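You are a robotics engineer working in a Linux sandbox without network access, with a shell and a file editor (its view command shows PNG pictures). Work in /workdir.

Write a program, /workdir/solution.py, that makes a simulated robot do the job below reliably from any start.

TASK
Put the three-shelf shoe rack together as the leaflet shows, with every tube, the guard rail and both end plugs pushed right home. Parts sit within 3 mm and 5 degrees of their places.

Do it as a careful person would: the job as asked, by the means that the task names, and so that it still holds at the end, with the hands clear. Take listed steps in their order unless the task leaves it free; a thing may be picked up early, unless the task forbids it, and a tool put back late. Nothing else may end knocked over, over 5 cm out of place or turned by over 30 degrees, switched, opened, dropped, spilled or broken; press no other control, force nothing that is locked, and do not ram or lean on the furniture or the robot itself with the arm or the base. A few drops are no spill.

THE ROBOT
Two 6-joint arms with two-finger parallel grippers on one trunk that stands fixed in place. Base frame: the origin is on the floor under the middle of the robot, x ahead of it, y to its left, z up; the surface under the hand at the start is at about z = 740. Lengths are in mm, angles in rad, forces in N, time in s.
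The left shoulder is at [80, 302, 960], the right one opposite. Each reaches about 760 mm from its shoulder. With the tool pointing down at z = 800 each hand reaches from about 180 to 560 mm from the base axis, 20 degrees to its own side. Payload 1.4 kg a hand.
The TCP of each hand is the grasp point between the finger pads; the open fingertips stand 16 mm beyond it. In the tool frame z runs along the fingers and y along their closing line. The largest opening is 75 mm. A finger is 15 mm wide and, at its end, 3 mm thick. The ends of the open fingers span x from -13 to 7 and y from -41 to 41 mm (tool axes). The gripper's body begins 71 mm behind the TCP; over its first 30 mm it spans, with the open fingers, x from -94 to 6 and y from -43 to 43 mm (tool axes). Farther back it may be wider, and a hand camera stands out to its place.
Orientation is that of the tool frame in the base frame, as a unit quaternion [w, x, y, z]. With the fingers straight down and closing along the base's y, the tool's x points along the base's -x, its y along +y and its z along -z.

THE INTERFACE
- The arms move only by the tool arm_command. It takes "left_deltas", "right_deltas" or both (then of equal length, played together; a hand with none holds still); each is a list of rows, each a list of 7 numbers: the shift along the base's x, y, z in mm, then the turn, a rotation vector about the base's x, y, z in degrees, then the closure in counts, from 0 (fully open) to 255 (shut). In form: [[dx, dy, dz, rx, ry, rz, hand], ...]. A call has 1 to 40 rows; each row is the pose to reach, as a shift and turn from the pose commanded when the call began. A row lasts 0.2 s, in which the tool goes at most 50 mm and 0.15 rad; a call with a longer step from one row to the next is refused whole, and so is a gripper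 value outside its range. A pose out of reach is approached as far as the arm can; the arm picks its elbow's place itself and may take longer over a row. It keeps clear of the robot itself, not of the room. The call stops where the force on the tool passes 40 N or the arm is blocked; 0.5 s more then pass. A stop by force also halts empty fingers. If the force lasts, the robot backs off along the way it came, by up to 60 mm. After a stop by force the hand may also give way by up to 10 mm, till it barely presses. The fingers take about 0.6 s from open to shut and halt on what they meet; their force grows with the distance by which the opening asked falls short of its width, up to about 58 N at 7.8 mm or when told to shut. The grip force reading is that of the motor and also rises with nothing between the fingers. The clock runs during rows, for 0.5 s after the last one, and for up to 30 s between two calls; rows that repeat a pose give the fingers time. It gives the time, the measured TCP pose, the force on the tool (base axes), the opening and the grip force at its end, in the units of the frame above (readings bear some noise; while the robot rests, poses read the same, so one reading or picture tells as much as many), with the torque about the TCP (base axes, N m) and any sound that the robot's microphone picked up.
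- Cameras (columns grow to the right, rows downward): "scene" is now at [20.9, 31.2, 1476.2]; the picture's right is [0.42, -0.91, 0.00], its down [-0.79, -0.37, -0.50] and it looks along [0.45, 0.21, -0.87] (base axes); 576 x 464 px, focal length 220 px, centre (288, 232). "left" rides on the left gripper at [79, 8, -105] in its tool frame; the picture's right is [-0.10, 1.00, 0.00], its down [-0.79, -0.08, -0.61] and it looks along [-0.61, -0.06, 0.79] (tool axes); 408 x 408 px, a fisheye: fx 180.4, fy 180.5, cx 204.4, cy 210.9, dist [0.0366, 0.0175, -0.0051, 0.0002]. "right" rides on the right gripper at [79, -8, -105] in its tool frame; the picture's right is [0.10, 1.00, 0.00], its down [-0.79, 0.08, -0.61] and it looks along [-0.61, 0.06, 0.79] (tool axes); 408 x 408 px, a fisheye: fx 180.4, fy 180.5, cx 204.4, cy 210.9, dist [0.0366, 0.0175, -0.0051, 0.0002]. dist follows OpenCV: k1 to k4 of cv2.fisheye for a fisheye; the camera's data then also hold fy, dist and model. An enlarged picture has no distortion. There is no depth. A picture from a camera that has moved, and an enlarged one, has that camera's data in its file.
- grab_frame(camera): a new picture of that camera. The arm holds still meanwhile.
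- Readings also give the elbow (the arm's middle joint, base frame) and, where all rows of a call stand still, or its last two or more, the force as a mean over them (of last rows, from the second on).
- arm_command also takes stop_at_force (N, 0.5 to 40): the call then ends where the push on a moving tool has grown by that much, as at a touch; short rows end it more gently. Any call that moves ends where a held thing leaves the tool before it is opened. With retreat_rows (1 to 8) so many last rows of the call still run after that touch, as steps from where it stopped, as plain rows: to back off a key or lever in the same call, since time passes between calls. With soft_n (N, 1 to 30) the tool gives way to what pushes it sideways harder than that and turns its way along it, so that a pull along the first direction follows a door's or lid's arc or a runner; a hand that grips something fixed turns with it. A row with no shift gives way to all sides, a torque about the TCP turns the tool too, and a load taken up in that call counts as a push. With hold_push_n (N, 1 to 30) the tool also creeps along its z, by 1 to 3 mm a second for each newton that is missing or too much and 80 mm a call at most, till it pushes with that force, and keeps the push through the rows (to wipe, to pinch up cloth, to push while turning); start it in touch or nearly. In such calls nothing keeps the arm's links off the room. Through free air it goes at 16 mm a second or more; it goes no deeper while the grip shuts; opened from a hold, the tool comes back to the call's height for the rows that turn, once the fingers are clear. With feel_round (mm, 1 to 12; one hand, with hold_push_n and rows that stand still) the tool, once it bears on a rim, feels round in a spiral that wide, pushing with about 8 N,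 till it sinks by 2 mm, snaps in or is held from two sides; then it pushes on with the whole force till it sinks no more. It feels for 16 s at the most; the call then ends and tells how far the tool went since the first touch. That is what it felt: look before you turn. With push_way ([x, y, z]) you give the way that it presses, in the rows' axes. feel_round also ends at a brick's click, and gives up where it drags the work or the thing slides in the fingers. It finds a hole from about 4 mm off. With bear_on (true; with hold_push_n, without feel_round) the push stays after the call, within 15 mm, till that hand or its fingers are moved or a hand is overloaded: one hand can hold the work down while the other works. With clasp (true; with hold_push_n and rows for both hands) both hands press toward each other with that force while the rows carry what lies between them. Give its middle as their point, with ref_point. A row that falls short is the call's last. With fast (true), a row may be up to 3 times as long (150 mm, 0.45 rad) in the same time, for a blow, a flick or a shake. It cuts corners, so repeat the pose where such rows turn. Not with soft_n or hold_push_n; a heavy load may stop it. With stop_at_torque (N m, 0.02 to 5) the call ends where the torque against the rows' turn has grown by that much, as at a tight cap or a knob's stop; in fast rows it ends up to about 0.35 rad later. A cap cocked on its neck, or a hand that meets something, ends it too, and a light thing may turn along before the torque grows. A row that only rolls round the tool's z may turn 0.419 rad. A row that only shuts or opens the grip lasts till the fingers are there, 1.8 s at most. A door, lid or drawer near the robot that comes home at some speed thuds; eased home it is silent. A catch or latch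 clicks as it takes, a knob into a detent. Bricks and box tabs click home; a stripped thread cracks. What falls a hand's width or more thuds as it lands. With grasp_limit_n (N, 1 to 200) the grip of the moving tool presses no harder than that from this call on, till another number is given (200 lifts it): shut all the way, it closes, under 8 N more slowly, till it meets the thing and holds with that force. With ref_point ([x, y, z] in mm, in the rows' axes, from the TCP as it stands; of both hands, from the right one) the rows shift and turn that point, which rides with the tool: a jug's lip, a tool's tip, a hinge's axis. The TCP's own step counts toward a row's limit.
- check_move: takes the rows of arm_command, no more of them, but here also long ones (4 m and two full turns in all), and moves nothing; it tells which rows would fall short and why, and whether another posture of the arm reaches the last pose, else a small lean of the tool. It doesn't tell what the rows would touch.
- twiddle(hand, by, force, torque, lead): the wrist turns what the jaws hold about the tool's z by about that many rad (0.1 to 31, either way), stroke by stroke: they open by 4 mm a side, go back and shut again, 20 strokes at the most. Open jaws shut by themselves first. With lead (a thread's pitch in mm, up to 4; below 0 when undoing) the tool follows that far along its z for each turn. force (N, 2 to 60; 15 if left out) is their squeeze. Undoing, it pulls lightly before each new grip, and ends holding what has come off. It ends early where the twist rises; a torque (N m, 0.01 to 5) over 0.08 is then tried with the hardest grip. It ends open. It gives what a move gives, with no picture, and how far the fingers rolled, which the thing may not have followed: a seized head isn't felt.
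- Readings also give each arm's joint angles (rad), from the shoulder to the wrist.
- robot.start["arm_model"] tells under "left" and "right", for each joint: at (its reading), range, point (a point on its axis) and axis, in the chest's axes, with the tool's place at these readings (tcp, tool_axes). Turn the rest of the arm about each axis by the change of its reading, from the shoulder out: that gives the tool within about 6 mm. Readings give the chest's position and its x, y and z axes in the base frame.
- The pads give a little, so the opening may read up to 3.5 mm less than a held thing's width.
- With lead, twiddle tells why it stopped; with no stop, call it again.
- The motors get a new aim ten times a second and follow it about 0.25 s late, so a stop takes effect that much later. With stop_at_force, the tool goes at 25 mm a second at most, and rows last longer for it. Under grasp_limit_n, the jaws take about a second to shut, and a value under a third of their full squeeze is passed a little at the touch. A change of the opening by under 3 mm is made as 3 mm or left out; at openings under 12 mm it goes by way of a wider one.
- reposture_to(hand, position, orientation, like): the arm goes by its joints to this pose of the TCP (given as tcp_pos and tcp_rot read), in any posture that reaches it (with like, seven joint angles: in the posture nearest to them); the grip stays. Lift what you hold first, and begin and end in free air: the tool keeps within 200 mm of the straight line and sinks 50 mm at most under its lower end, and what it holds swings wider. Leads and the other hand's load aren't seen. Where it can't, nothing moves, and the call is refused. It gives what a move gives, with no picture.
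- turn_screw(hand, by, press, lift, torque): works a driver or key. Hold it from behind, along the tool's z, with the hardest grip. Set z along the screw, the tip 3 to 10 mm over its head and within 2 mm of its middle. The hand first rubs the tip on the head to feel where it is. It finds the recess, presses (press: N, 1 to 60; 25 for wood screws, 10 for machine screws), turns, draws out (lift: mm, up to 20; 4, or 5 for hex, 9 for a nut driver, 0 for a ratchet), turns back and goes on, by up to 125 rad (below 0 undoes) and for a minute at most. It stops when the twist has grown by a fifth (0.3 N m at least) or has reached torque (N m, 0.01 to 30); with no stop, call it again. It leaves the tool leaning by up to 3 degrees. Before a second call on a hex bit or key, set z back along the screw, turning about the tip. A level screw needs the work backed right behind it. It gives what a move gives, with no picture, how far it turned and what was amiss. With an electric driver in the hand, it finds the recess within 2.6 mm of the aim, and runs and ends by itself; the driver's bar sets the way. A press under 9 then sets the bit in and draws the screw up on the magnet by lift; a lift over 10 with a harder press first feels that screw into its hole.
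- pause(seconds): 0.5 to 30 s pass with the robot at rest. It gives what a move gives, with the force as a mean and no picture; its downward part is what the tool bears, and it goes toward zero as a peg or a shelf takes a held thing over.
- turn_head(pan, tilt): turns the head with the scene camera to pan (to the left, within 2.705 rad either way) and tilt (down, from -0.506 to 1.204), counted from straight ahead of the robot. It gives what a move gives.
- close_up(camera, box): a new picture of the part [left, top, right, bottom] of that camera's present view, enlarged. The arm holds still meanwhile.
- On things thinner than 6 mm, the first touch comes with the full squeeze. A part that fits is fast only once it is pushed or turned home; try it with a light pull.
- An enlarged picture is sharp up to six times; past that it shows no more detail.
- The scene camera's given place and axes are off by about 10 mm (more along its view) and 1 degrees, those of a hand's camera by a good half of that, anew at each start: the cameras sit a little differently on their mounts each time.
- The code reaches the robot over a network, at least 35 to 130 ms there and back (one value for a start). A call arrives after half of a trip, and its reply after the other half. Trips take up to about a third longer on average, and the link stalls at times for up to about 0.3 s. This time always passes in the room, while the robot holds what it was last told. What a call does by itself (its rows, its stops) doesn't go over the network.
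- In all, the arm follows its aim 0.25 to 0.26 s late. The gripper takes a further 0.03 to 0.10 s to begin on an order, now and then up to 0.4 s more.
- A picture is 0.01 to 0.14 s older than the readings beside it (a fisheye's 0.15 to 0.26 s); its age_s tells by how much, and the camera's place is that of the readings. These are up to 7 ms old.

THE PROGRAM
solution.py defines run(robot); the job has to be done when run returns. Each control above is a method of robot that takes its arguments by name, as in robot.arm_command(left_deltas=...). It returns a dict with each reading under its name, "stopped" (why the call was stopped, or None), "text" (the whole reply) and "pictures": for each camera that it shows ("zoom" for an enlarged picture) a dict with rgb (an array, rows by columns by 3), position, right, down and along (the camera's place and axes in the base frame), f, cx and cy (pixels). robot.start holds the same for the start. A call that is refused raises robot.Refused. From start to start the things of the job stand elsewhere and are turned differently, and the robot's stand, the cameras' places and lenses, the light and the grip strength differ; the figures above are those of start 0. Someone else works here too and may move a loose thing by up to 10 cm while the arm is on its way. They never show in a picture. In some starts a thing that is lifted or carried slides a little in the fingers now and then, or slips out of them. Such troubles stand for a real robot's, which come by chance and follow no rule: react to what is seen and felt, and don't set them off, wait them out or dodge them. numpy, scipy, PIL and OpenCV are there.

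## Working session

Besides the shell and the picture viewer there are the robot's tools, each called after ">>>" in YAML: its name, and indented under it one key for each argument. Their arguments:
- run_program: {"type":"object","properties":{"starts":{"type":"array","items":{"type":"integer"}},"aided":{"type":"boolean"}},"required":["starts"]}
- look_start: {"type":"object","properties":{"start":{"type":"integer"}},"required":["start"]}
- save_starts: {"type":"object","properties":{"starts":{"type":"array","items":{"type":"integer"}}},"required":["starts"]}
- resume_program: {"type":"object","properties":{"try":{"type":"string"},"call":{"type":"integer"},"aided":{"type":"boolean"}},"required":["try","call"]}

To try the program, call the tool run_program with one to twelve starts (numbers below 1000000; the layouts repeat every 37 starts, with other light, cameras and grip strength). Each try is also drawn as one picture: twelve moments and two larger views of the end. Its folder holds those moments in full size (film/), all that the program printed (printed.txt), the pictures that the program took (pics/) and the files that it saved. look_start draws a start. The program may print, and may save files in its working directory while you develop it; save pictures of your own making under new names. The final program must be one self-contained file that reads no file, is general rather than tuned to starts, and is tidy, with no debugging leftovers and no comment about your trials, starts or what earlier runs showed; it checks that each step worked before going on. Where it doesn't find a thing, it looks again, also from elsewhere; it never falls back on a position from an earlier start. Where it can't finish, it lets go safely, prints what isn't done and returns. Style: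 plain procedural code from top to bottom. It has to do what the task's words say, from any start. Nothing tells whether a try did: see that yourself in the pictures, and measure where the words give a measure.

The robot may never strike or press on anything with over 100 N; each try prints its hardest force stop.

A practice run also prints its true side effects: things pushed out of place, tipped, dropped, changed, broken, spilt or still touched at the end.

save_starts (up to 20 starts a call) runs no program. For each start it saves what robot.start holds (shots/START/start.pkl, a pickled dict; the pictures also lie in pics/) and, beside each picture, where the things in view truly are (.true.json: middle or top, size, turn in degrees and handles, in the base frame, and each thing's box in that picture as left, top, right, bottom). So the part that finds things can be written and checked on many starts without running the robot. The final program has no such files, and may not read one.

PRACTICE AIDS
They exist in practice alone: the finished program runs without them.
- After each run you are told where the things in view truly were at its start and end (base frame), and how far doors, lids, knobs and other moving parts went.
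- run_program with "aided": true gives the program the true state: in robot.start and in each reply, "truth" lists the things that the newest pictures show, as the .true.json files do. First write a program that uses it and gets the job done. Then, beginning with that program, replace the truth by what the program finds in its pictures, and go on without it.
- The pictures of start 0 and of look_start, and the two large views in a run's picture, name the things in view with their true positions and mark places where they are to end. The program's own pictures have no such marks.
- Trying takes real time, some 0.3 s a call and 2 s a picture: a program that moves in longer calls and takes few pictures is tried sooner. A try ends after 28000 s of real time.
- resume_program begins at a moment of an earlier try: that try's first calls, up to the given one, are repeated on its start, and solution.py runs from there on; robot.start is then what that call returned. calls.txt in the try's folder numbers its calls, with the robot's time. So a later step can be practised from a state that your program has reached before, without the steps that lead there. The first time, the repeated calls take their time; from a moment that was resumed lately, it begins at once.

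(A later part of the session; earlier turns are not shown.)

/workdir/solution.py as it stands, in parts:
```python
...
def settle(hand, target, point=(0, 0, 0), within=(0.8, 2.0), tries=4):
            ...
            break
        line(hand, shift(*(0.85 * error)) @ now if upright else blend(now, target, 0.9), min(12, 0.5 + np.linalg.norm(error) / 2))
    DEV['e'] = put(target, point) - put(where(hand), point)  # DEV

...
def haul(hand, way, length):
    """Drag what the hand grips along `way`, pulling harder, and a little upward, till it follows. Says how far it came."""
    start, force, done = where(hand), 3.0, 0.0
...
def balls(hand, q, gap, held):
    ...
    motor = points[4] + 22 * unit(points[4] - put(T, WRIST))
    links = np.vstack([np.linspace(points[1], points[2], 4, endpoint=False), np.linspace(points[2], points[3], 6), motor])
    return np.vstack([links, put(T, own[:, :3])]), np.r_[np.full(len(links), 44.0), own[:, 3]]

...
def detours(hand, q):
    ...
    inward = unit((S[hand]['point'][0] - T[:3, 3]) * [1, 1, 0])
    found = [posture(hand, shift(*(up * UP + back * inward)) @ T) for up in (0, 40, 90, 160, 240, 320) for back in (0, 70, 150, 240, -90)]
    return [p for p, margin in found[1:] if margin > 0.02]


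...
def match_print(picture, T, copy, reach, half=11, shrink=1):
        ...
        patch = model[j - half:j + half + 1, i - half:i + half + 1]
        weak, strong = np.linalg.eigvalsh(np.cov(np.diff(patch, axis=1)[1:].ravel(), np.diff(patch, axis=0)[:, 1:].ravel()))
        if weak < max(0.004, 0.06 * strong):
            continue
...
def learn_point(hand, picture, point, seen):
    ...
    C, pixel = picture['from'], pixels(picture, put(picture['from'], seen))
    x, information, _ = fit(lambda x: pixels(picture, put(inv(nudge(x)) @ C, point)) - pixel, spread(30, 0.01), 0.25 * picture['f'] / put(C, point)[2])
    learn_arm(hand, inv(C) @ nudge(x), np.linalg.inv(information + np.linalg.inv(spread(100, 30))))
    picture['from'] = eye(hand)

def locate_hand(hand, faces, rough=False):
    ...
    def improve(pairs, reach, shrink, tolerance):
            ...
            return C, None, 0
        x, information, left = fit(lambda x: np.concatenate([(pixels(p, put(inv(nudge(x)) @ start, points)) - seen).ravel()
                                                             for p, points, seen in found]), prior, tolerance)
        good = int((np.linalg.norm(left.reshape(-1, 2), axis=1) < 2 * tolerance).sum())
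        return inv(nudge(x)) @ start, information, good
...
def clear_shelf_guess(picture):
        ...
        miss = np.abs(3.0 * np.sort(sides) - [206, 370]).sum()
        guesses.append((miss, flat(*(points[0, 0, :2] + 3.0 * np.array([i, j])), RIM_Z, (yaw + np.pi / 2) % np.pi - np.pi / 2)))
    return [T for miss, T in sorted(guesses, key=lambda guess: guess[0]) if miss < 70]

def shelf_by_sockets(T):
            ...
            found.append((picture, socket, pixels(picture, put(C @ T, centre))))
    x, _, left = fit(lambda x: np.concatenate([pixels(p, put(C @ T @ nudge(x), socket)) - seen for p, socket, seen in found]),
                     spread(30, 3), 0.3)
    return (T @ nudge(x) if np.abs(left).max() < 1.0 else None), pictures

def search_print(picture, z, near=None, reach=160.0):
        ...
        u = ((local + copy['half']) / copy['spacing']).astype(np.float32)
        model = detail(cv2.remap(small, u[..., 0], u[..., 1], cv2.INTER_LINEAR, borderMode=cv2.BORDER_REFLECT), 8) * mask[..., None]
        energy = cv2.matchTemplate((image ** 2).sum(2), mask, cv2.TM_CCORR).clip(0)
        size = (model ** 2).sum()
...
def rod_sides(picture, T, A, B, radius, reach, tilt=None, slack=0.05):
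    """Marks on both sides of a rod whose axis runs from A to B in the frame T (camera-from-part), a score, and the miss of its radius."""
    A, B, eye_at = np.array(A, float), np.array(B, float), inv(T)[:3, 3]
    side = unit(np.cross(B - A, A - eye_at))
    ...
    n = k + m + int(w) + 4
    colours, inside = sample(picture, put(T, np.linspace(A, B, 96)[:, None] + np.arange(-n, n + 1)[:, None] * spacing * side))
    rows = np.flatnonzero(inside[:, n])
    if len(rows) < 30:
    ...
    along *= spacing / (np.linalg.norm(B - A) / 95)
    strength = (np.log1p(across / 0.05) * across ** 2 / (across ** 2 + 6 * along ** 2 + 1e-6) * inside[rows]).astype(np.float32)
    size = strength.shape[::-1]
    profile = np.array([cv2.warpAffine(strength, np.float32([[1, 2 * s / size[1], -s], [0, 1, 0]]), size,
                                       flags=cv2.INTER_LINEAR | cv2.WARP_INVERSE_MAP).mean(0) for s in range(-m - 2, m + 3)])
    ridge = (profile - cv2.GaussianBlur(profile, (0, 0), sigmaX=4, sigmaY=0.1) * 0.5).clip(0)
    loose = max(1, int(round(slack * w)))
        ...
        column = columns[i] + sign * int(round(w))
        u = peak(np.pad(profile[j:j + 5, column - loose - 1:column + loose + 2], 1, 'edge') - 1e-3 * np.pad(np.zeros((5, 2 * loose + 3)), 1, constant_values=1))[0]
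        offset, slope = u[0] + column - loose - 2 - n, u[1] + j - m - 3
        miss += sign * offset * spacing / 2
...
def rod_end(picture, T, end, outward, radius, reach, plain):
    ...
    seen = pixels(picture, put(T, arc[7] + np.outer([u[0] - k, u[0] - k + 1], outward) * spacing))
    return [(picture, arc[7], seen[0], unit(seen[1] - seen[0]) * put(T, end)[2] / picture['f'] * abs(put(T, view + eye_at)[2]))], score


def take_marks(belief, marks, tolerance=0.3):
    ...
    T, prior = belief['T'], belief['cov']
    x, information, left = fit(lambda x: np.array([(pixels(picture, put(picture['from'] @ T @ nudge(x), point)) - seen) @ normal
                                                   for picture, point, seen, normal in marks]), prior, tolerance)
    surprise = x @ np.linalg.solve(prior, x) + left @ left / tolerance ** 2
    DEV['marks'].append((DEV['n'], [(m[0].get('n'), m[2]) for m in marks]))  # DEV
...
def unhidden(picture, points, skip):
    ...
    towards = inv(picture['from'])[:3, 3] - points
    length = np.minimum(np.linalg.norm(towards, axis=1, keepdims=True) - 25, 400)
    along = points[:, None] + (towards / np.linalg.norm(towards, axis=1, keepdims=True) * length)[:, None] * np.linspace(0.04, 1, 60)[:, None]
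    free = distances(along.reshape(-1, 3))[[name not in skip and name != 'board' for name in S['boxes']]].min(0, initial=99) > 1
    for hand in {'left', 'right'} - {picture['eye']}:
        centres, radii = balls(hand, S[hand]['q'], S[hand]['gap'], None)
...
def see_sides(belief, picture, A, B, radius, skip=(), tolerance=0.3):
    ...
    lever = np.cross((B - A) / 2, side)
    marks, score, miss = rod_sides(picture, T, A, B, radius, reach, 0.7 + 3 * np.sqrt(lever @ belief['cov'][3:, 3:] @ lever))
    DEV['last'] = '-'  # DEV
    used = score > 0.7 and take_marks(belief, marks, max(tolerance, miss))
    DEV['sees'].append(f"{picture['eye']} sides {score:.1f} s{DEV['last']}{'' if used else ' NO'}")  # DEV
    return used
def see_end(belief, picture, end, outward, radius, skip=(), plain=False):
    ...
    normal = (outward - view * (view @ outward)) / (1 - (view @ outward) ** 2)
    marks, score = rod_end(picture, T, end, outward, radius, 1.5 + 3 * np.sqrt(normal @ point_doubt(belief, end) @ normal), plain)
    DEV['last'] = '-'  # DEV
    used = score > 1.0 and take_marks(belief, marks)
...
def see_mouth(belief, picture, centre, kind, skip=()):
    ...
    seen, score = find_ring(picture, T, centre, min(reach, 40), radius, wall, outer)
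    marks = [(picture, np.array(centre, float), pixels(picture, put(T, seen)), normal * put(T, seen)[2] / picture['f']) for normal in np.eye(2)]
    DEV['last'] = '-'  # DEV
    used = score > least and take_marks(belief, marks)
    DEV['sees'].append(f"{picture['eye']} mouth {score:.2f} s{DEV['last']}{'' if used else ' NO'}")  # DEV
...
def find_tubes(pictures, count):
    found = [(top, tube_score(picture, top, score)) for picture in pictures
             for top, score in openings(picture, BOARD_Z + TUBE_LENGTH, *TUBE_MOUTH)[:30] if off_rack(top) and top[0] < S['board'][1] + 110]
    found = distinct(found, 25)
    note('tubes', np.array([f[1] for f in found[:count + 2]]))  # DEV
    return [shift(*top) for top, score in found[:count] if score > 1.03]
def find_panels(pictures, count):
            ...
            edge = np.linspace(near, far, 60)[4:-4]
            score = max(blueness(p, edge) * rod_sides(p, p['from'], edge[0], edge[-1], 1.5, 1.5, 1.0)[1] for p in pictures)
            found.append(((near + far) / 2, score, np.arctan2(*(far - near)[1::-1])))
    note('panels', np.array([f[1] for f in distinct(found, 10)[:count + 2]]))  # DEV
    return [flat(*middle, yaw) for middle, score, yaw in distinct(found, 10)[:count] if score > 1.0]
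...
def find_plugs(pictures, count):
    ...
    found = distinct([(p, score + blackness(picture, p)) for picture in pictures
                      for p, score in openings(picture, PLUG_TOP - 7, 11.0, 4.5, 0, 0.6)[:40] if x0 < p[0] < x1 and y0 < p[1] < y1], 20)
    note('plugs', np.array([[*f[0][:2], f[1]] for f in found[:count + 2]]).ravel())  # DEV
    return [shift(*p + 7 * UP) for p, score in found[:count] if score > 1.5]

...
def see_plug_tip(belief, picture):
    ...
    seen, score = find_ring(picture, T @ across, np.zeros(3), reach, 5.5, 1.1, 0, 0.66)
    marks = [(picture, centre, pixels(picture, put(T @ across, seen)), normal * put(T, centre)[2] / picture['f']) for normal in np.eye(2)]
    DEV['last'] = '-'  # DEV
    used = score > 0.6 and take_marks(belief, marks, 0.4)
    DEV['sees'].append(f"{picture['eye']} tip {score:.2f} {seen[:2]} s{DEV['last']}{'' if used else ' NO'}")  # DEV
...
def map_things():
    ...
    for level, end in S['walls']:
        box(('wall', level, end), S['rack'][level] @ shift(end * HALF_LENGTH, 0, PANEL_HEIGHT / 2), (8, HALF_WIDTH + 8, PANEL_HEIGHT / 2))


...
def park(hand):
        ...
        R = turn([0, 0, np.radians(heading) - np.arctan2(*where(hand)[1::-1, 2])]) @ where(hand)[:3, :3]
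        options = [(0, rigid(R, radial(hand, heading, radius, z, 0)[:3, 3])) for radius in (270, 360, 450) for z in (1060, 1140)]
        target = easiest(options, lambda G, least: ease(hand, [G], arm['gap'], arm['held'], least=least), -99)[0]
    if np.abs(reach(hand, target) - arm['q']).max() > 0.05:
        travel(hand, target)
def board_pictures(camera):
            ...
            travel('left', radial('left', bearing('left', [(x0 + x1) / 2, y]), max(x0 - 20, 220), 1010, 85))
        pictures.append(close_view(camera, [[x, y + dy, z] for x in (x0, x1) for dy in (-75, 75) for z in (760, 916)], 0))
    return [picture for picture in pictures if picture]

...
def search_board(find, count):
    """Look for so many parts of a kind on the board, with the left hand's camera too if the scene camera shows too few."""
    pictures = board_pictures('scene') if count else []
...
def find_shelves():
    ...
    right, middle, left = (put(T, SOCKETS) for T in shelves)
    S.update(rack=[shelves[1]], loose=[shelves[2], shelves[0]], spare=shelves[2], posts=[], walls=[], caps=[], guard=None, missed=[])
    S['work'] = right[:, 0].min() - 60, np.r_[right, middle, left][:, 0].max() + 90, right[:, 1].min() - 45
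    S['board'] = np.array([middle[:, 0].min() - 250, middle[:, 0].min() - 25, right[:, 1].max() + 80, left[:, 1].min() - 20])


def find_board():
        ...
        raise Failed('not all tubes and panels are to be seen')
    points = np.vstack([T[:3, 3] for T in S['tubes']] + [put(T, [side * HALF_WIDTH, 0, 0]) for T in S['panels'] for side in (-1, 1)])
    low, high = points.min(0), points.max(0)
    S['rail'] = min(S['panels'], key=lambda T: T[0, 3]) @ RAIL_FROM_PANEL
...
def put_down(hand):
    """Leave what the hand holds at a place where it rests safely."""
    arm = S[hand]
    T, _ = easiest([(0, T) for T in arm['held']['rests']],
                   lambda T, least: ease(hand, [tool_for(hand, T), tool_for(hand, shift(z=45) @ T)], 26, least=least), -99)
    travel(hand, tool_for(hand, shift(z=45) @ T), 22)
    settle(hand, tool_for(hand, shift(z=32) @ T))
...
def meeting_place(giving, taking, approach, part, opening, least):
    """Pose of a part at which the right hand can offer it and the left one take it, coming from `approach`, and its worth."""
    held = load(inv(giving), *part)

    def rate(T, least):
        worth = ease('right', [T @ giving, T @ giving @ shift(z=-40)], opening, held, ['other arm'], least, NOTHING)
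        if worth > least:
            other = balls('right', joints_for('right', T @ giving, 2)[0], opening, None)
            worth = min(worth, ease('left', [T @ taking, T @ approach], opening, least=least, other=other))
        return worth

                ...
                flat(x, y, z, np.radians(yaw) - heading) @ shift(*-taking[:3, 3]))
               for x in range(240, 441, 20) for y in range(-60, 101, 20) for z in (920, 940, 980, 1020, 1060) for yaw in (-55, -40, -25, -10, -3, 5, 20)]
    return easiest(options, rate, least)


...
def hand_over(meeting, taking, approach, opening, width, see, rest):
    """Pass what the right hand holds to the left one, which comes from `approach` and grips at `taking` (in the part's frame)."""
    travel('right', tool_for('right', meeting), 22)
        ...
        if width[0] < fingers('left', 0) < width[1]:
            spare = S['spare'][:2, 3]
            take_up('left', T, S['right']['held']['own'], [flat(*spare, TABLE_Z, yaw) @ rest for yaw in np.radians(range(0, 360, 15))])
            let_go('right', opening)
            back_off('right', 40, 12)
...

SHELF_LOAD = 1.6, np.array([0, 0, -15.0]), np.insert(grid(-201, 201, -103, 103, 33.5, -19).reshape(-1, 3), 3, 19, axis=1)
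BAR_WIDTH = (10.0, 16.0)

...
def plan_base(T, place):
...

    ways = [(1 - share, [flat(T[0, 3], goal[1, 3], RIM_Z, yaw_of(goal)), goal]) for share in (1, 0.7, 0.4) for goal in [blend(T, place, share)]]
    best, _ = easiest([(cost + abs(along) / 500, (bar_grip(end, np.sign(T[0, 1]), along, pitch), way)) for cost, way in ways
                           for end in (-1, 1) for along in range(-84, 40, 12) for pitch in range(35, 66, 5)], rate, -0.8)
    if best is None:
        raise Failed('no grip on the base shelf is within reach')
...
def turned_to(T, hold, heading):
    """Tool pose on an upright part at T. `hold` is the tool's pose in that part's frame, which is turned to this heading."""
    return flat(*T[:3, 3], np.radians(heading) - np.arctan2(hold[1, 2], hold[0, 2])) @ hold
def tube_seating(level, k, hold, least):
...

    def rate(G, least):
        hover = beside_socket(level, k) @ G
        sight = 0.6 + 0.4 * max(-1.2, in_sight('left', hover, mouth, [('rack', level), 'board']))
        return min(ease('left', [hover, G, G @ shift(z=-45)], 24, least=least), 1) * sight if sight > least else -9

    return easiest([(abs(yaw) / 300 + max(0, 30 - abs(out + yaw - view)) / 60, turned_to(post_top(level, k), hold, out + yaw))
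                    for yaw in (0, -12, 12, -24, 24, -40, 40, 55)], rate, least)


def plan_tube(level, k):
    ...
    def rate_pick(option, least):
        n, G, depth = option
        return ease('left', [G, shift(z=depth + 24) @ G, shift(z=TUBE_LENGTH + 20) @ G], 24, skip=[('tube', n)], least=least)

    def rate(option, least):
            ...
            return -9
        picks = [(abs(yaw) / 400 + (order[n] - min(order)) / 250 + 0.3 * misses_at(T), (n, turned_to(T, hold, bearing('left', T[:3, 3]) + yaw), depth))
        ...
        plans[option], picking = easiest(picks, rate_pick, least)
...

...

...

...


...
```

```bash
cd /workdir && cat > tmp/e71.py <<'EOF'
exec(open('/workdir/tmp/ed.py').read())
# ---- move
sub('move','''        line(hand, shift(*(0.85 * error)) @ now if upright else blend(now, target, 0.9), min(12, 0.5 + np.linalg.norm(error) / 2))
''','''        aim = shift(*(0.85 * error)) @ now if upright else blend(now, target, 0.9)
        line(hand, aim, min(12, 0.5 + np.linalg.norm(error) / 2))
''')
sub('move','"""Drag what the hand grips along `way`, pulling harder, and a little upward, till it follows. Says how far it came."""',
 '"""Drag what the hand grips along `way`, pulling harder till it follows. Says how far it came."""')
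sub('move','''    links = np.vstack([np.linspace(points[1], points[2], 4, endpoint=False), np.linspace(points[2], points[3], 6), motor])
''','''    upper, fore = np.linspace(points[1], points[2], 4, endpoint=False), np.linspace(points[2], points[3], 6)
    links = np.vstack([upper, fore, motor])
''')
sub('move','''    found = [posture(hand, shift(*(up * UP + back * inward)) @ T) for up in (0, 40, 90, 160, 240, 320) for back in (0, 70, 150, 240, -90)]
''','''    found = [posture(hand, shift(*(up * UP + back * inward)) @ T)
             for up in (0, 40, 90, 160, 240, 320) for back in (0, 70, 150, 240, -90)]
''')
# ---- see
sub('see','''        weak, strong = np.linalg.eigvalsh(np.cov(np.diff(patch, axis=1)[1:].ravel(), np.diff(patch, axis=0)[:, 1:].ravel()))
''','''        slopes = np.diff(patch, axis=1)[1:].ravel(), np.diff(patch, axis=0)[:, 1:].ravel()
        weak, strong = np.linalg.eigvalsh(np.cov(*slopes))
''')
sub('see','''    x, information, _ = fit(lambda x: pixels(picture, put(inv(nudge(x)) @ C, point)) - pixel, spread(30, 0.01), 0.25 * picture['f'] / put(C, point)[2])
''','''    x, information, _ = fit(lambda x: pixels(picture, put(inv(nudge(x)) @ C, point)) - pixel,
                            spread(30, 0.01), 0.25 * picture['f'] / put(C, point)[2])
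''')
sub('see','''        x, information, left = fit(lambda x: np.concatenate([(pixels(p, put(inv(nudge(x)) @ start, points)) - seen).ravel()
                                                             for p, points, seen in found]), prior, tolerance)
''','''        x, information, left = fit(lambda x: np.concatenate([pixels(p, put(inv(nudge(x)) @ start, points)) - seen
                                                             for p, points, seen in found]).ravel(), prior, tolerance)
''')
# ---- shelves
sub('shelves','''        guesses.append((miss, flat(*(points[0, 0, :2] + 3.0 * np.array([i, j])), RIM_Z, (yaw + np.pi / 2) % np.pi - np.pi / 2)))
''','''        middle = points[0, 0, :2] + 3.0 * np.array([i, j])
        guesses.append((miss, flat(*middle, RIM_Z, (yaw + np.pi / 2) % np.pi - np.pi / 2)))
''')
sub('shelves','''    x, _, left = fit(lambda x: np.concatenate([pixels(p, put(C @ T @ nudge(x), socket)) - seen for p, socket, seen in found]),
                     spread(30, 3), 0.3)
''','''    x, _, left = fit(lambda x: np.concatenate([pixels(p, put(C @ T @ nudge(x), socket)) - seen
                                               for p, socket, seen in found]), spread(30, 3), 0.3)
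''')
sub('shelves','''        model = detail(cv2.remap(small, u[..., 0], u[..., 1], cv2.INTER_LINEAR, borderMode=cv2.BORDER_REFLECT), 8) * mask[..., None]
''','''        turned = cv2.remap(small, u[..., 0], u[..., 1], cv2.INTER_LINEAR, borderMode=cv2.BORDER_REFLECT)
        model = detail(turned, 8) * mask[..., None]
''')
# ---- parts
sub('parts','''    """Marks on both sides of a rod whose axis runs from A to B in the frame T (camera-from-part), a score, and the miss of its radius."""
''','''    """Marks on both sides of a rod from A to B in the frame T (camera-from-part), a score, and its radius's miss."""
''')
sub('parts','''    colours, inside = sample(picture, put(T, np.linspace(A, B, 96)[:, None] + np.arange(-n, n + 1)[:, None] * spacing * side))
''','''    strip = np.linspace(A, B, 96)[:, None] + np.arange(-n, n + 1)[:, None] * spacing * side
    colours, inside = sample(picture, put(T, strip))
''')
sub('parts','''    strength = (np.log1p(across / 0.05) * across ** 2 / (across ** 2 + 6 * along ** 2 + 1e-6) * inside[rows]).astype(np.float32)
    size = strength.shape[::-1]
    profile = np.array([cv2.warpAffine(strength, np.float32([[1, 2 * s / size[1], -s], [0, 1, 0]]), size,
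                                       flags=cv2.INTER_LINEAR | cv2.WARP_INVERSE_MAP).mean(0) for s in range(-m - 2, m + 3)])
''','''    strength = np.float32(np.log1p(across / 0.05) * across ** 2 / (across ** 2 + 6 * along ** 2 + 1e-6) * inside[rows])
    size = strength.shape[::-1]
    profile = np.array([cv2.warpAffine(strength, np.float32([[1, 2 * s / size[1], -s], [0, 1, 0]]), size,
                                       flags=cv2.INTER_LINEAR | cv2.WARP_INVERSE_MAP).mean(0)
                        for s in range(-m - 2, m + 3)])
''')
sub('parts','''        u = peak(np.pad(profile[j:j + 5, column - loose - 1:column + loose + 2], 1, 'edge') - 1e-3 * np.pad(np.zeros((5, 2 * loose + 3)), 1, constant_values=1))[0]
''','''        window = profile[j:j + 5, column - loose - 1:column + loose + 2]
        u = peak(np.pad(window, 1, 'edge') - 1e-3 * np.pad(np.zeros((5, 2 * loose + 3)), 1, constant_values=1))[0]
''')
sub('parts','''    return [(picture, arc[7], seen[0], unit(seen[1] - seen[0]) * put(T, end)[2] / picture['f'] * abs(put(T, view + eye_at)[2]))], score
''','''    normal = unit(seen[1] - seen[0]) * put(T, end)[2] / picture['f'] * abs(put(T, view + eye_at)[2])
    return [(picture, arc[7], seen[0], normal)], score
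''')
sub('parts','''    x, information, left = fit(lambda x: np.array([(pixels(picture, put(picture['from'] @ T @ nudge(x), point)) - seen) @ normal
                                                   for picture, point, seen, normal in marks]), prior, tolerance)
''','''    x, information, left = fit(lambda x: np.array([(pixels(p, put(p['from'] @ T @ nudge(x), point)) - seen) @ normal
                                                   for p, point, seen, normal in marks]), prior, tolerance)
''')
sub('parts','''    length = np.minimum(np.linalg.norm(towards, axis=1, keepdims=True) - 25, 400)
    along = points[:, None] + (towards / np.linalg.norm(towards, axis=1, keepdims=True) * length)[:, None] * np.linspace(0.04, 1, 60)[:, None]
    free = distances(along.reshape(-1, 3))[[name not in skip and name != 'board' for name in S['boxes']]].min(0, initial=99) > 1
''','''    length = np.linalg.norm(towards, axis=1, keepdims=True)
    towards = towards / length * np.minimum(length - 25, 400)
    along = points[:, None] + towards[:, None] * np.linspace(0.04, 1, 60)[:, None]
    hiding = [name not in skip and name != 'board' for name in S['boxes']]
    free = distances(along.reshape(-1, 3))[hiding].min(0, initial=99) > 1
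''')
sub('parts','''    marks, score, miss = rod_sides(picture, T, A, B, radius, reach, 0.7 + 3 * np.sqrt(lever @ belief['cov'][3:, 3:] @ lever))
''','''    tilt = 0.7 + 3 * np.sqrt(lever @ belief['cov'][3:, 3:] @ lever)
    marks, score, miss = rod_sides(picture, T, A, B, radius, reach, tilt)
''')
sub('parts','''    marks, score = rod_end(picture, T, end, outward, radius, 1.5 + 3 * np.sqrt(normal @ point_doubt(belief, end) @ normal), plain)
''','''    reach = 1.5 + 3 * np.sqrt(normal @ point_doubt(belief, end) @ normal)
    marks, score = rod_end(picture, T, end, outward, radius, reach, plain)
''')
sub('parts','''    marks = [(picture, np.array(centre, float), pixels(picture, put(T, seen)), normal * put(T, seen)[2] / picture['f']) for normal in np.eye(2)]
''','''    marks = [(picture, np.array(centre, float), pixels(picture, put(T, seen)), normal * put(T, seen)[2] / picture['f'])
             for normal in np.eye(2)]
''')
sub('parts','''    DEV['last'] = '-'  # DEV
    used = scores.max() > 0.4 and take_marks(belief, [(picture, middle + radius * side, u[0], (u[1] - u[0]) / np.sum((u[1] - u[0]) ** 2))], 0.8)
''','''    mark = picture, middle + radius * side, u[0], (u[1] - u[0]) / np.sum((u[1] - u[0]) ** 2)
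    DEV['last'] = '-'  # DEV
    used = scores.max() > 0.4 and take_marks(belief, [mark], 0.8)
''')
sub('parts','''[:30] if off_rack(top) and top[0] < S['board'][1] + 110]
''','''[:30]
             if off_rack(top) and top[0] < S['board'][1] + 110]
''')
sub('parts','''            score = max(blueness(p, edge) * rod_sides(p, p['from'], edge[0], edge[-1], 1.5, 1.5, 1.0)[1] for p in pictures)
''','''            score = max(blueness(p, edge) * rod_sides(p, p['from'], edge[0], edge[-1], 1.5, 1.5, 1.0)[1]
                        for p in pictures)
''')
sub('parts','''[:40] if x0 < p[0] < x1 and y0 < p[1] < y1], 20)
''','''[:40]
                      if x0 < p[0] < x1 and y0 < p[1] < y1], 20)
''')
sub('parts','''normal * put(T, centre)[2] / picture['f']) for normal in np.eye(2)]
''','''normal * put(T, centre)[2] / picture['f'])
             for normal in np.eye(2)]
''')
# ---- steps
sub('steps','''        box(('wall', level, end), S['rack'][level] @ shift(end * HALF_LENGTH, 0, PANEL_HEIGHT / 2), (8, HALF_WIDTH + 8, PANEL_HEIGHT / 2))
''','''        middle = S['rack'][level] @ shift(end * HALF_LENGTH, 0, PANEL_HEIGHT / 2)
        box(('wall', level, end), middle, (8, HALF_WIDTH + 8, PANEL_HEIGHT / 2))
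''')
sub('steps','''        options = [(0, rigid(R, radial(hand, heading, radius, z, 0)[:3, 3])) for radius in (270, 360, 450) for z in (1060, 1140)]
''','''        options = [(0, rigid(R, radial(hand, heading, radius, z, 0)[:3, 3]))
                   for radius in (270, 360, 450) for z in (1060, 1140)]
''')
sub('steps','''        pictures.append(close_view(camera, [[x, y + dy, z] for x in (x0, x1) for dy in (-75, 75) for z in (760, 916)], 0))
''','''        stretch = [[x, y + dy, z] for x in (x0, x1) for dy in (-75, 75) for z in (760, 916)]
        pictures.append(close_view(camera, stretch, 0))
''')
sub('steps','"""Look for so many parts of a kind on the board, with the left hand\'s camera too if the scene camera shows too few."""',
 '"""Look for so many parts of a kind on the board; if too few show, look with the left hand\'s camera too."""')
sub('steps','''    S.update(rack=[shelves[1]], loose=[shelves[2], shelves[0]], spare=shelves[2], posts=[], walls=[], caps=[], guard=None, missed=[])
''','''    S.update(rack=[shelves[1]], loose=[shelves[2], shelves[0]], spare=shelves[2])
    S.update(posts=[], walls=[], caps=[], guard=None, missed=[])
''')
sub('steps','''    S['board'] = np.array([middle[:, 0].min() - 250, middle[:, 0].min() - 25, right[:, 1].max() + 80, left[:, 1].min() - 20])
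''','''    front = middle[:, 0].min()
    S['board'] = np.array([front - 250, front - 25, right[:, 1].max() + 80, left[:, 1].min() - 20])
''')
sub('steps','''    points = np.vstack([T[:3, 3] for T in S['tubes']] + [put(T, [side * HALF_WIDTH, 0, 0]) for T in S['panels'] for side in (-1, 1)])
''','''    points = np.vstack([T[:3, 3] for T in S['tubes']] + [put(T, [NEAR_SLEEVE, FAR_SLEEVE]) for T in S['panels']])
''')
sub('steps','''    T, _ = easiest([(0, T) for T in arm['held']['rests']],
                   lambda T, least: ease(hand, [tool_for(hand, T), tool_for(hand, shift(z=45) @ T)], 26, least=least), -99)
''','''
    def rate(T, least):
        return ease(hand, [tool_for(hand, T), tool_for(hand, shift(z=45) @ T)], 26, least=least)

    T, _ = easiest([(0, T) for T in S[hand]['held']['rests']], rate, -99)
''')
sub('steps','''    """Leave what the hand holds at a place where it rests safely."""
    arm = S[hand]

''','''    """Leave what the hand holds at a place where it rests safely."""
''')
sub('steps','"""Pose of a part at which the right hand can offer it and the left one take it, coming from `approach`, and its worth."""',
 '"""Pose of a part at which the right hand can offer it and the left one take it, and its worth."""')
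sub('steps','''for y in range(-60, 101, 20) for z in (920, 940, 980, 1020, 1060) for yaw in (-55, -40, -25, -10, -3, 5, 20)]
''','''for y in range(-60, 101, 20) for z in (920, 940, 980, 1020, 1060)
               for yaw in (-55, -40, -25, -10, -3, 5, 20)]
''')
sub('steps','"""Pass what the right hand holds to the left one, which comes from `approach` and grips at `taking` (in the part\'s frame)."""',
 '"""Pass what the right hand holds to the left one, which comes from `approach` and grips at `taking` on it."""')
sub('steps','''            spare = S['spare'][:2, 3]
            take_up('left', T, S['right']['held']['own'], [flat(*spare, TABLE_Z, yaw) @ rest for yaw in np.radians(range(0, 360, 15))])
''','''            rests = [flat(*S['spare'][:2, 3], TABLE_Z, yaw) @ rest for yaw in np.radians(range(0, 360, 15))]
            take_up('left', T, S['right']['held']['own'], rests)
''')
sub('steps','''SHELF_LOAD = 1.6, np.array([0, 0, -15.0]), np.insert(grid(-201, 201, -103, 103, 33.5, -19).reshape(-1, 3), 3, 19, axis=1)
''','''SHELF_BALLS = np.insert(grid(-201, 201, -103, 103, 33.5, -19).reshape(-1, 3), 3, 19, axis=1)
SHELF_LOAD = 1.6, np.array([0, 0, -15.0]), SHELF_BALLS
''')
sub('steps','''    ways = [(1 - share, [flat(T[0, 3], goal[1, 3], RIM_Z, yaw_of(goal)), goal]) for share in (1, 0.7, 0.4) for goal in [blend(T, place, share)]]
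    best, _ = easiest([(cost + abs(along) / 500, (bar_grip(end, np.sign(T[0, 1]), along, pitch), way)) for cost, way in ways
                           for end in (-1, 1) for along in range(-84, 40, 12) for pitch in range(35, 66, 5)], rate, -0.8)
''','''    goals = [(1 - share, blend(T, place, share)) for share in (1, 0.7, 0.4)]
    ways = [(cost, [flat(T[0, 3], goal[1, 3], RIM_Z, yaw_of(goal)), goal]) for cost, goal in goals]
    options = [(cost + abs(along) / 500, (bar_grip(end, np.sign(T[0, 1]), along, pitch), way))
               for cost, way in ways for end in (-1, 1) for along in range(-84, 40, 12) for pitch in range(35, 66, 5)]
    best, _ = easiest(options, rate, -0.8)
''')
sub('steps','"""Tool pose on an upright part at T. `hold` is the tool\'s pose in that part\'s frame, which is turned to this heading."""',
 '"""Tool pose at `hold` in the frame of an upright part at T, turned round that part to this heading."""')
sub('steps','''    return easiest([(abs(yaw) / 300 + max(0, 30 - abs(out + yaw - view)) / 60, turned_to(post_top(level, k), hold, out + yaw))
                    for yaw in (0, -12, 12, -24, 24, -40, 40, 55)], rate, least)
''','''    top = post_top(level, k)
    options = [(abs(yaw) / 300 + max(0, 30 - abs(out + yaw - view)) / 60, turned_to(top, hold, out + yaw))
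               for yaw in (0, -12, 12, -24, 24, -40, 40, 55)]
    return easiest(options, rate, least)
''')
sub('steps','''        return ease('left', [G, shift(z=depth + 24) @ G, shift(z=TUBE_LENGTH + 20) @ G], 24, skip=[('tube', n)], least=least)
''','''        poses = [G, shift(z=depth + 24) @ G, shift(z=TUBE_LENGTH + 20) @ G]
        return ease('left', poses, 24, skip=[('tube', n)], least=least)
''')
sub('steps','''        picks = [(abs(yaw) / 400 + (order[n] - min(order)) / 250 + 0.3 * misses_at(T), (n, turned_to(T, hold, bearing('left', T[:3, 3]) + yaw), depth))
''','''        picks = [(abs(yaw) / 400 + (order[n] - min(order)) / 250 + 0.3 * misses_at(T),
                  (n, turned_to(T, hold, bearing('left', T[:3, 3]) + yaw), depth))
''')
sub('steps','''    best, _ = easiest([(abs(pitch - 50) / 300 + (depth - 32) / 300 + short / 28, (depth, pitch, short)) for depth in (32, 45, 53, 60, 70)
                           for pitch in range(5, 70, 5) for short in (0, 7)], rate, -0.8)
''','''    options = [(abs(pitch - 50) / 300 + (depth - 32) / 300 + short / 28, (depth, pitch, short))
               for depth in (32, 45, 53, 60, 70) for pitch in range(5, 70, 5) for short in (0, 7)]
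    best, _ = easiest(options, rate, -0.8)
''')
sub('steps','''            if see_end(belief, picture, np.zeros(3), UP, radius, skip) and np.linalg.norm(belief['T'][:3, 3] - T[:3, 3]) < 3:
''','''            top_shows = see_end(belief, picture, np.zeros(3), UP, radius, skip)
            if top_shows and np.linalg.norm(belief['T'][:3, 3] - T[:3, 3]) < 3:
''')
sub('steps','''PANEL_LOAD = 0.6, np.array([0, 0, -60.0]), np.insert(grid(-112, 112, -112, -10, 17).reshape(-1, 3)[:, [0, 2, 1]], 3, 10, axis=1)
''','''PANEL_BALLS = np.insert(grid(-112, 112, -112, -10, 17).reshape(-1, 3)[:, [0, 2, 1]], 3, 10, axis=1)
PANEL_LOAD = 0.6, np.array([0, 0, -60.0]), PANEL_BALLS
''')
sub('steps','''    grips = [(abs(pitch - 45) / 300 + depth / 400 - yaw / 100, tool(NEAR_SLEEVE - depth * UP, yaw, pitch) @ shift(z=yaw / 4))
''','''    grips = [(abs(pitch - 45) / 300 + depth / 400 - yaw / 100,
              tool(NEAR_SLEEVE - depth * UP, yaw, pitch) @ shift(z=yaw / 4))
''')
sub('steps','"""1 if, with the panel at T and the left arm in this posture, the arm hides nothing round the far sleeve from the scene camera."""',
 '"""1 if the left arm, in this posture, leaves the scene camera a clear view of the far sleeve of a panel at T."""')
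sub('steps','''    return len(points) > 0 and see_cloth_edge(belief, close_view('left', put(T, points), 40), points[0], points[-1], SLEEVE_RADIUS)
''','''    if not len(points):
        return False
    return see_cloth_edge(belief, close_view('left', put(T, points), 40), points[0], points[-1], SLEEVE_RADIUS)
''')
sub('steps','''    whole = close_view('scene', put(T, [NEAR_SLEEVE - 30 * UP, FAR_SLEEVE, NEAR_SLEEVE + SLEEVE_DOWN, FAR_SLEEVE + SLEEVE_DOWN]), 36)
''','''    corners = [NEAR_SLEEVE - 30 * UP, FAR_SLEEVE, NEAR_SLEEVE + SLEEVE_DOWN, FAR_SLEEVE + SLEEVE_DOWN]
    whole = close_view('scene', put(T, corners), 36)
''')
sub('steps','"""Carry the held panel to `hover`. If the hand would hide its far sleeve there, it is shown to the scene camera on the way."""',
 '"""Carry the held panel to `hover`. If its far sleeve would be hidden there, it is looked at on the way."""')
sub('steps','''        return min(ease('left', [G], arm['gap'], arm['held'], least=least), far_sleeve_shows(T, joints_for('left', G, 2)[0]))

    shown, worth = easiest([(abs(angle) / 300 + abs(y) / 1000 + x / 1000, shift(-x, y) @ about(put(hover, NEAR_SLEEVE), np.radians(angle) * UP) @ hover)
                            for angle in range(-45, 16, 15) for x in (0, 40) for y in range(0, 321, 80)], rate)
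    note('show panel', twist(inv(hover) @ shown), worth)  # DEV
    if not len(far_sleeve_in_sight()) and far_sleeve_shows(hover, reach('left', tool_for('left', hover))) < 0.7 and worth > 0:
        travel('left', tool_for('left', shown))
        see_held_panel()
''','''        sight = far_sleeve_shows(T, joints_for('left', G, 2)[0])
        return min(ease('left', [G], arm['gap'], arm['held'], least=least), sight)

    if not len(far_sleeve_in_sight()) and far_sleeve_shows(hover, reach('left', tool_for('left', hover))) < 0.7:
        options = [(abs(angle) / 300 + abs(y) / 1000 + x / 1000,
                    shift(-x, y) @ about(put(hover, NEAR_SLEEVE), np.radians(angle) * UP) @ hover)
                   for angle in range(-45, 16, 15) for x in (0, 40) for y in range(0, 321, 80)]
        shown, worth = easiest(options, rate)
        note('show panel', twist(inv(hover) @ shown), worth)  # DEV
        if worth > 0:
            travel('left', tool_for('left', shown))
            see_held_panel()
''')
sub('steps','"""With the near sleeve on its tube, lower the far one, trying round about till it goes down. Says whether it did."""',
 '"""With the near sleeve on its tube, try round about till the far one goes down. Says whether it did."""')
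sub('steps','''            settle('left', tool_for('left', shift(z=-10) @ tried @ tilted), put(S['left']['held']['pose'], FAR_SLEEVE + SLEEVE_DOWN), (1.5, 3), 2)
''','''            tip = put(S['left']['held']['pose'], FAR_SLEEVE + SLEEVE_DOWN)
            settle('left', tool_for('left', shift(z=-10) @ tried @ tilted), tip, (1.5, 3), 2)
''')
sub('steps','''    grip('left', T, T @ G, T @ G @ SLEEVE_APPROACH, 22, SLEEVE_WIDTH, lambda: rod_is_there(T @ shift(*NEAR_SLEEVE), SLEEVE_RADIUS, skip))
''','''    grip('left', T, T @ G, T @ G @ SLEEVE_APPROACH, 22, SLEEVE_WIDTH,
         lambda: rod_is_there(T @ shift(*NEAR_SLEEVE), SLEEVE_RADIUS, skip))
''')
sub('steps','"""Push the next loose shelf away from the robot\'s trunk, with the right hand\'s shut fingers in the slot beside an end bar."""',
 '"""Push the next loose shelf away from the trunk, with the right hand\'s fingers in the slot beside an end bar."""')
sub('steps','''    options = [(lean / 100 + abs(pitch - 80) / 300, about(tip, [0, np.radians(lean), 0]) @ tool(tip, 90, pitch) @ shift(z=-FINGER_CORNER[2]))
               for lean in (20, 25, 30, 35) for pitch in (70, 80, 90)]
    G, _ = easiest(options, lambda G, least: ease('right', [shift(z=35) @ G, G, shift(by + 12) @ G], 0, skip=[('loose', 0)], least=least), -0.5)
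''','''    options = [(lean / 100 + abs(pitch - 80) / 300,
                about(tip, [0, np.radians(lean), 0]) @ tool(tip, 90, pitch) @ shift(z=-FINGER_CORNER[2]))
               for lean in (20, 25, 30, 35) for pitch in (70, 80, 90)]

    def rate(G, least):
        return ease('right', [shift(z=35) @ G, G, shift(by + 12) @ G], 0, skip=[('loose', 0)], least=least)

    G, _ = easiest(options, rate, -0.5)
''')
sub('steps','''    side = np.sign(S['rack'][0][0, 1])
    end = min((-1, 1), key=lambda end: np.linalg.norm(put(S['loose'][0], [end * HALF_LENGTH, 0, 0]) - S['right']['point'][0]))
''','''    side, foot = np.sign(S['rack'][0][0, 1]), S['right']['point'][0]
    end = min((-1, 1), key=lambda end: np.linalg.norm(put(S['loose'][0], [end * HALF_LENGTH, 0, 0]) - foot))
''')
sub('steps','''    takings = [easiest([(cost, G) for cost, G in grips if G[0, 3] * end > 0 and side * G[1, 3] == along], rate_placing, 0)[0] for along in (-70, -60)]
    giving, plan = plan_hand_over(giving_grips(S['loose'][0], end, 0), [(G, shift(y=-10 * side, z=35) @ G) for G in takings if G is not None], SHELF_LOAD, 28)
''','''    takings = []
    for along in (-70, -60):
        options = [(cost, G) for cost, G in grips if G[0, 3] * end > 0 and side * G[1, 3] == along]
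        G, _ = easiest(options, rate_placing, 0)
        if G is not None:
            takings.append((G, shift(y=-10 * side, z=35) @ G))
    giving, plan = plan_hand_over(giving_grips(S['loose'][0], end, 0), takings, SHELF_LOAD, 28)
''')
sub('steps','''    grips = [(abs(along + 30) / 400 + abs(pitch - 40) / 300, bar_grip(end, np.sign(seat[0, 1]), along, pitch)) for end in (-1, 1)
             for along in range(-70, 40, 10) for pitch in range(15, 66, 3) if (along + 106) * np.tan(np.radians(pitch)) > 17]
''','''    grips = [(abs(along + 30) / 400 + abs(pitch - 40) / 300, bar_grip(end, np.sign(seat[0, 1]), along, pitch))
             for end in (-1, 1) for along in range(-70, 40, 10) for pitch in range(15, 66, 3)
             if (along + 106) * np.tan(np.radians(pitch)) > 17]
''')
sub('steps','''        return min(rate_placing(G, least), ease('left', [T @ G, shift(z=60) @ T @ G], 28, skip=[('loose', 0), 'table'], least=least))
''','''        picking = ease('left', [T @ G, shift(z=60) @ T @ G], 28, skip=[('loose', 0), 'table'], least=least)
        return min(rate_placing(G, least), picking)
''')
sub('steps','''RAIL_LOAD = 0.6, np.array([0, 0, -10.0]), np.array([[x, 0, 0, 8.0] for x in range(-200, 201, 20)]
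                                                   + [[end * HALF_LENGTH, 0, z, 8] for end in (-1, 1) for z in range(-70, 0, 15)])
''','''RAIL_BALLS = np.array([[x, 0, 0, 8.0] for x in range(-200, 201, 20)]
                      + [[end * HALF_LENGTH, 0, z, 8] for end in (-1, 1) for z in range(-70, 0, 15)])
RAIL_LOAD = 0.6, np.array([0, 0, -10.0]), RAIL_BALLS
''')
sub('steps','"""Work the rail\'s bar and legs into a belief, and their tips unless it stands. Gives the picture of each leg that was seen."""',
 '"""Work the rail\'s bar and legs into a belief, and their tips unless it stands. Gives each seen leg\'s picture."""')
sub('steps','''    """Bring both legs of the held rail into the far sockets and push it down. Once in, it is not lifted: it would take the shelf along."""
''','''    """Bring both legs of the held rail into the far sockets and push it down.

    Once in, it is not lifted again: it would take the shelf along.
    """
''')
sub('steps','''                seen, score = find_ring(picture, picture['from'], mouth, 5, *SOCKET_MOUTH[:3]) if picture else (mouth, 0)
                note('  mouth', seen - mouth, score)  # DEV
                mouth[:] = seen if score > SOCKET_MOUTH[3] else mouth
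''','''                if picture:
                    seen, score = find_ring(picture, picture['from'], mouth, 5, *SOCKET_MOUTH[:3])
                    note('  mouth', seen - mouth, score)  # DEV
                    mouth[:] = seen if score > SOCKET_MOUTH[3] else mouth
''')
sub('steps','''    G, _ = easiest(options, lambda G, least: ease('left', [G, shift(z=40) @ G, shift(by, 0, 40) @ G], 36, skip=['board'], least=least), -0.5)
''','''
    def rate(G, least):
        return ease('left', [G, shift(z=40) @ G, shift(by, 0, 40) @ G], 36, skip=['board'], least=least)

    G, _ = easiest(options, rate, -0.5)
''')
sub('steps','''    picks = [(along / 600 + abs(pitch - 60) / 300, tool([-along, 0, 0], 0, pitch)) for along in range(110, 171, 15) for pitch in range(40, 91, 10)]
    return easiest(picks, lambda G, least: ease('right', [T @ G, shift(z=100) @ T @ G], 26, skip=['rail'], least=least), 0.2 if S['slide'] > 8 else -1)[0]
''','''    picks = [(along / 600 + abs(pitch - 60) / 300, tool([-along, 0, 0], 0, pitch))
             for along in range(110, 171, 15) for pitch in range(40, 91, 10)]

    def rate(G, least):
        return ease('right', [T @ G, shift(z=100) @ T @ G], 26, skip=['rail'], least=least)

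    return easiest(picks, rate, 0.2 if S['slide'] > 8 else -1)[0]
''')
sub('steps','"""Stand the gripped rail upright and lift it out of its holders, bearing toward the far leg so that this does not jam."""',
 '"""Stand the gripped rail upright and lift it out of its holders, bearing toward the far leg lest that jam."""')
sub('steps','''    grips = [(abs(pitch - 10) / 300 + beyond / 100, tool(np.zeros(3), -90, pitch, 90) @ shift(z=-beyond)) for pitch in (0, 5, 10, 15) for beyond in (0, 5)]
''','''    grips = [(abs(pitch - 10) / 300 + beyond / 100, tool(np.zeros(3), -90, pitch, 90) @ shift(z=-beyond))
             for pitch in (0, 5, 10, 15) for beyond in (0, 5)]
''')
sub('steps','''    grip('right', T, T @ giving, shift(z=40) @ T @ giving, 26, TUBE_WIDTH, lambda: see_standing_rail([12, 3, 1], [1.5, 0.1, 1]) < 5)
''','''    grip('right', T, T @ giving, shift(z=40) @ T @ giving, 26, TUBE_WIDTH,
         lambda: see_standing_rail([12, 3, 1], [1.5, 0.1, 1]) < 5)
''')
sub('steps','''        if not see_sides(belief, close_view('scene', put(seat, [top, 0.45 * top]), 30), 0.45 * top, 0.85 * top, TUBE_RADIUS, list(S['boxes']), 0.5):
''','''        picture = close_view('scene', put(seat, [top, 0.45 * top]), 30)
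        if not see_sides(belief, picture, 0.45 * top, 0.85 * top, TUBE_RADIUS, list(S['boxes']), 0.5):
''')
sub('steps','''    places = [(abs(yaw) / 300 + max(0, 30 - abs(out + yaw - view)) / 100, corner_at(mouth + 2 * UP, out + yaw, pitch)) for yaw in range(-48, 49, 12)]
    return easiest(places, lambda G, least: ease('left', [G, shift(z=PLUG_STEM + 14) @ G], 28, skip=named('rack'), least=least), least)
''','''    places = [(abs(yaw) / 300 + max(0, 30 - abs(out + yaw - view)) / 100, corner_at(mouth + 2 * UP, out + yaw, pitch))
              for yaw in range(-48, 49, 12)]

    def rate(G, least):
        return ease('left', [G, shift(z=PLUG_STEM + 14) @ G], 28, skip=named('rack'), least=least)

    return easiest(places, rate, least)
''')
sub('steps','''    def rate(pitch, least):
        picks = [(abs(yaw) / 400, corner_at(T[:3, 3] - (PLUG_HEAD - 2) * UP, bearing('left', T[:3, 3]) + yaw, pitch)) for yaw in range(-75, 76, 15)]
        plans[pitch], picking = easiest(picks, lambda G, least: ease('left', [G, shift(z=30) @ G], 28, skip=['board'], least=least), least)
''','''    def rate_pick(G, least):
        return ease('left', [G, shift(z=30) @ G], 28, skip=['board'], least=least)

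    def rate(pitch, least):
        picks = [(abs(yaw) / 400, corner_at(T[:3, 3] - (PLUG_HEAD - 2) * UP, bearing('left', T[:3, 3]) + yaw, pitch))
                 for yaw in range(-75, 76, 15)]
        plans[pitch], picking = easiest(picks, rate_pick, least)
''')
sub('steps','''    head, sleeve = sample(picture, put(picture['from'], mouth + np.multiply.outer([[3, 5, 7, 9], [-14, -18, -22, -26]], UP)))[0].max(2)
''','''    spots = mouth + np.multiply.outer([[3, 5, 7, 9], [-14, -18, -22, -26]], UP)
    head, sleeve = sample(picture, put(picture['from'], spots))[0].max(2)
''')
sub('steps','''             ('the lower tubes', place_tubes, 0), ('the lower panels', place_panels, 0), ('the middle shelf', place_shelf, 1),
             ('the upper tubes', place_tubes, 1), ('the upper panels', place_panels, 1), ('the top shelf', place_shelf, 2),
             ('the guard rail', place_rail), ('the end plugs', place_plugs)]
''','''             ('the lower tubes', place_tubes, 0),
             ('the lower panels', place_panels, 0),
             ('the middle shelf', place_shelf, 1),
             ('the upper tubes', place_tubes, 1),
             ('the upper panels', place_panels, 1),
             ('the top shelf', place_shelf, 2),
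             ('the guard rail', place_rail),
             ('the end plugs', place_plugs)]
''')
EOF
python3 tmp/e71.py && python3 build.py final && awk 'length>120{print FILENAME":"FNR": "length": "$0}' solution.py; wc -l solution.py; python3 tmp/lint2.py; python3 tmp/lint.py | grep -v "unused local"; python3 build.py; ls shots | head -40; ls runs/060_start205/pics | head; head -c 600 runs/060_start205/calls.txt
```

```text
2778 solution.py
returns unused ['bring_panel_to', 'carry_out', 'draw_rail_out', 'find_panels', 'find_plugs', 'find_rails', 'find_tubes', 'grip', 'hand_over', 'place_plug', 'push_shelf_out', 'put_down', 'see_far_sleeve', 'see_plug_tip', 'slide_board', 'take_shelf']
never given route ['room']
never given search_print ['reach']
never given rod_sides ['slack']
unused globals ['run']
0
1
10
11
12
13
14
15
16
17
18
19
2
3
4
5
6
7
8
9
000_left.json
000_left.png
000_right.json
000_right.png
000_scene.json
000_scene.png
006_scene.json
006_scene.png
007_scene.json
007_scene.png
1 7.2 s arm_command
2 13.1 s arm_command
3 14.3 s turn_head
4 14.5 s grab_frame
5 14.6 s grab_frame
6 14.7 s close_up
7 14.9 s close_up
8 15.9 s close_up
9 16.7 s close_up
10 17.4 s close_up
11 18.1 s close_up
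12 18.8 s close_up
13 19.3 s close_up
14 24.6 s arm_command
15 24.8 s grab_frame
16 25.7 s close_up
17 25.8 s close_up
18 31.9 s arm_command
19 32.0 s grab_frame
20 33.1 s close_up
21 33.2 s close_up
22 40.7 s arm_command
23 40.8 s grab_frame
24 41.9 s close_up
25 42.0 s close_up
26 47.7 s arm_command
27 47.8 s grab_frame
28 48.8 s close_up
29 48.9 s close_up
30 54.5 s arm_command
31 54.
```

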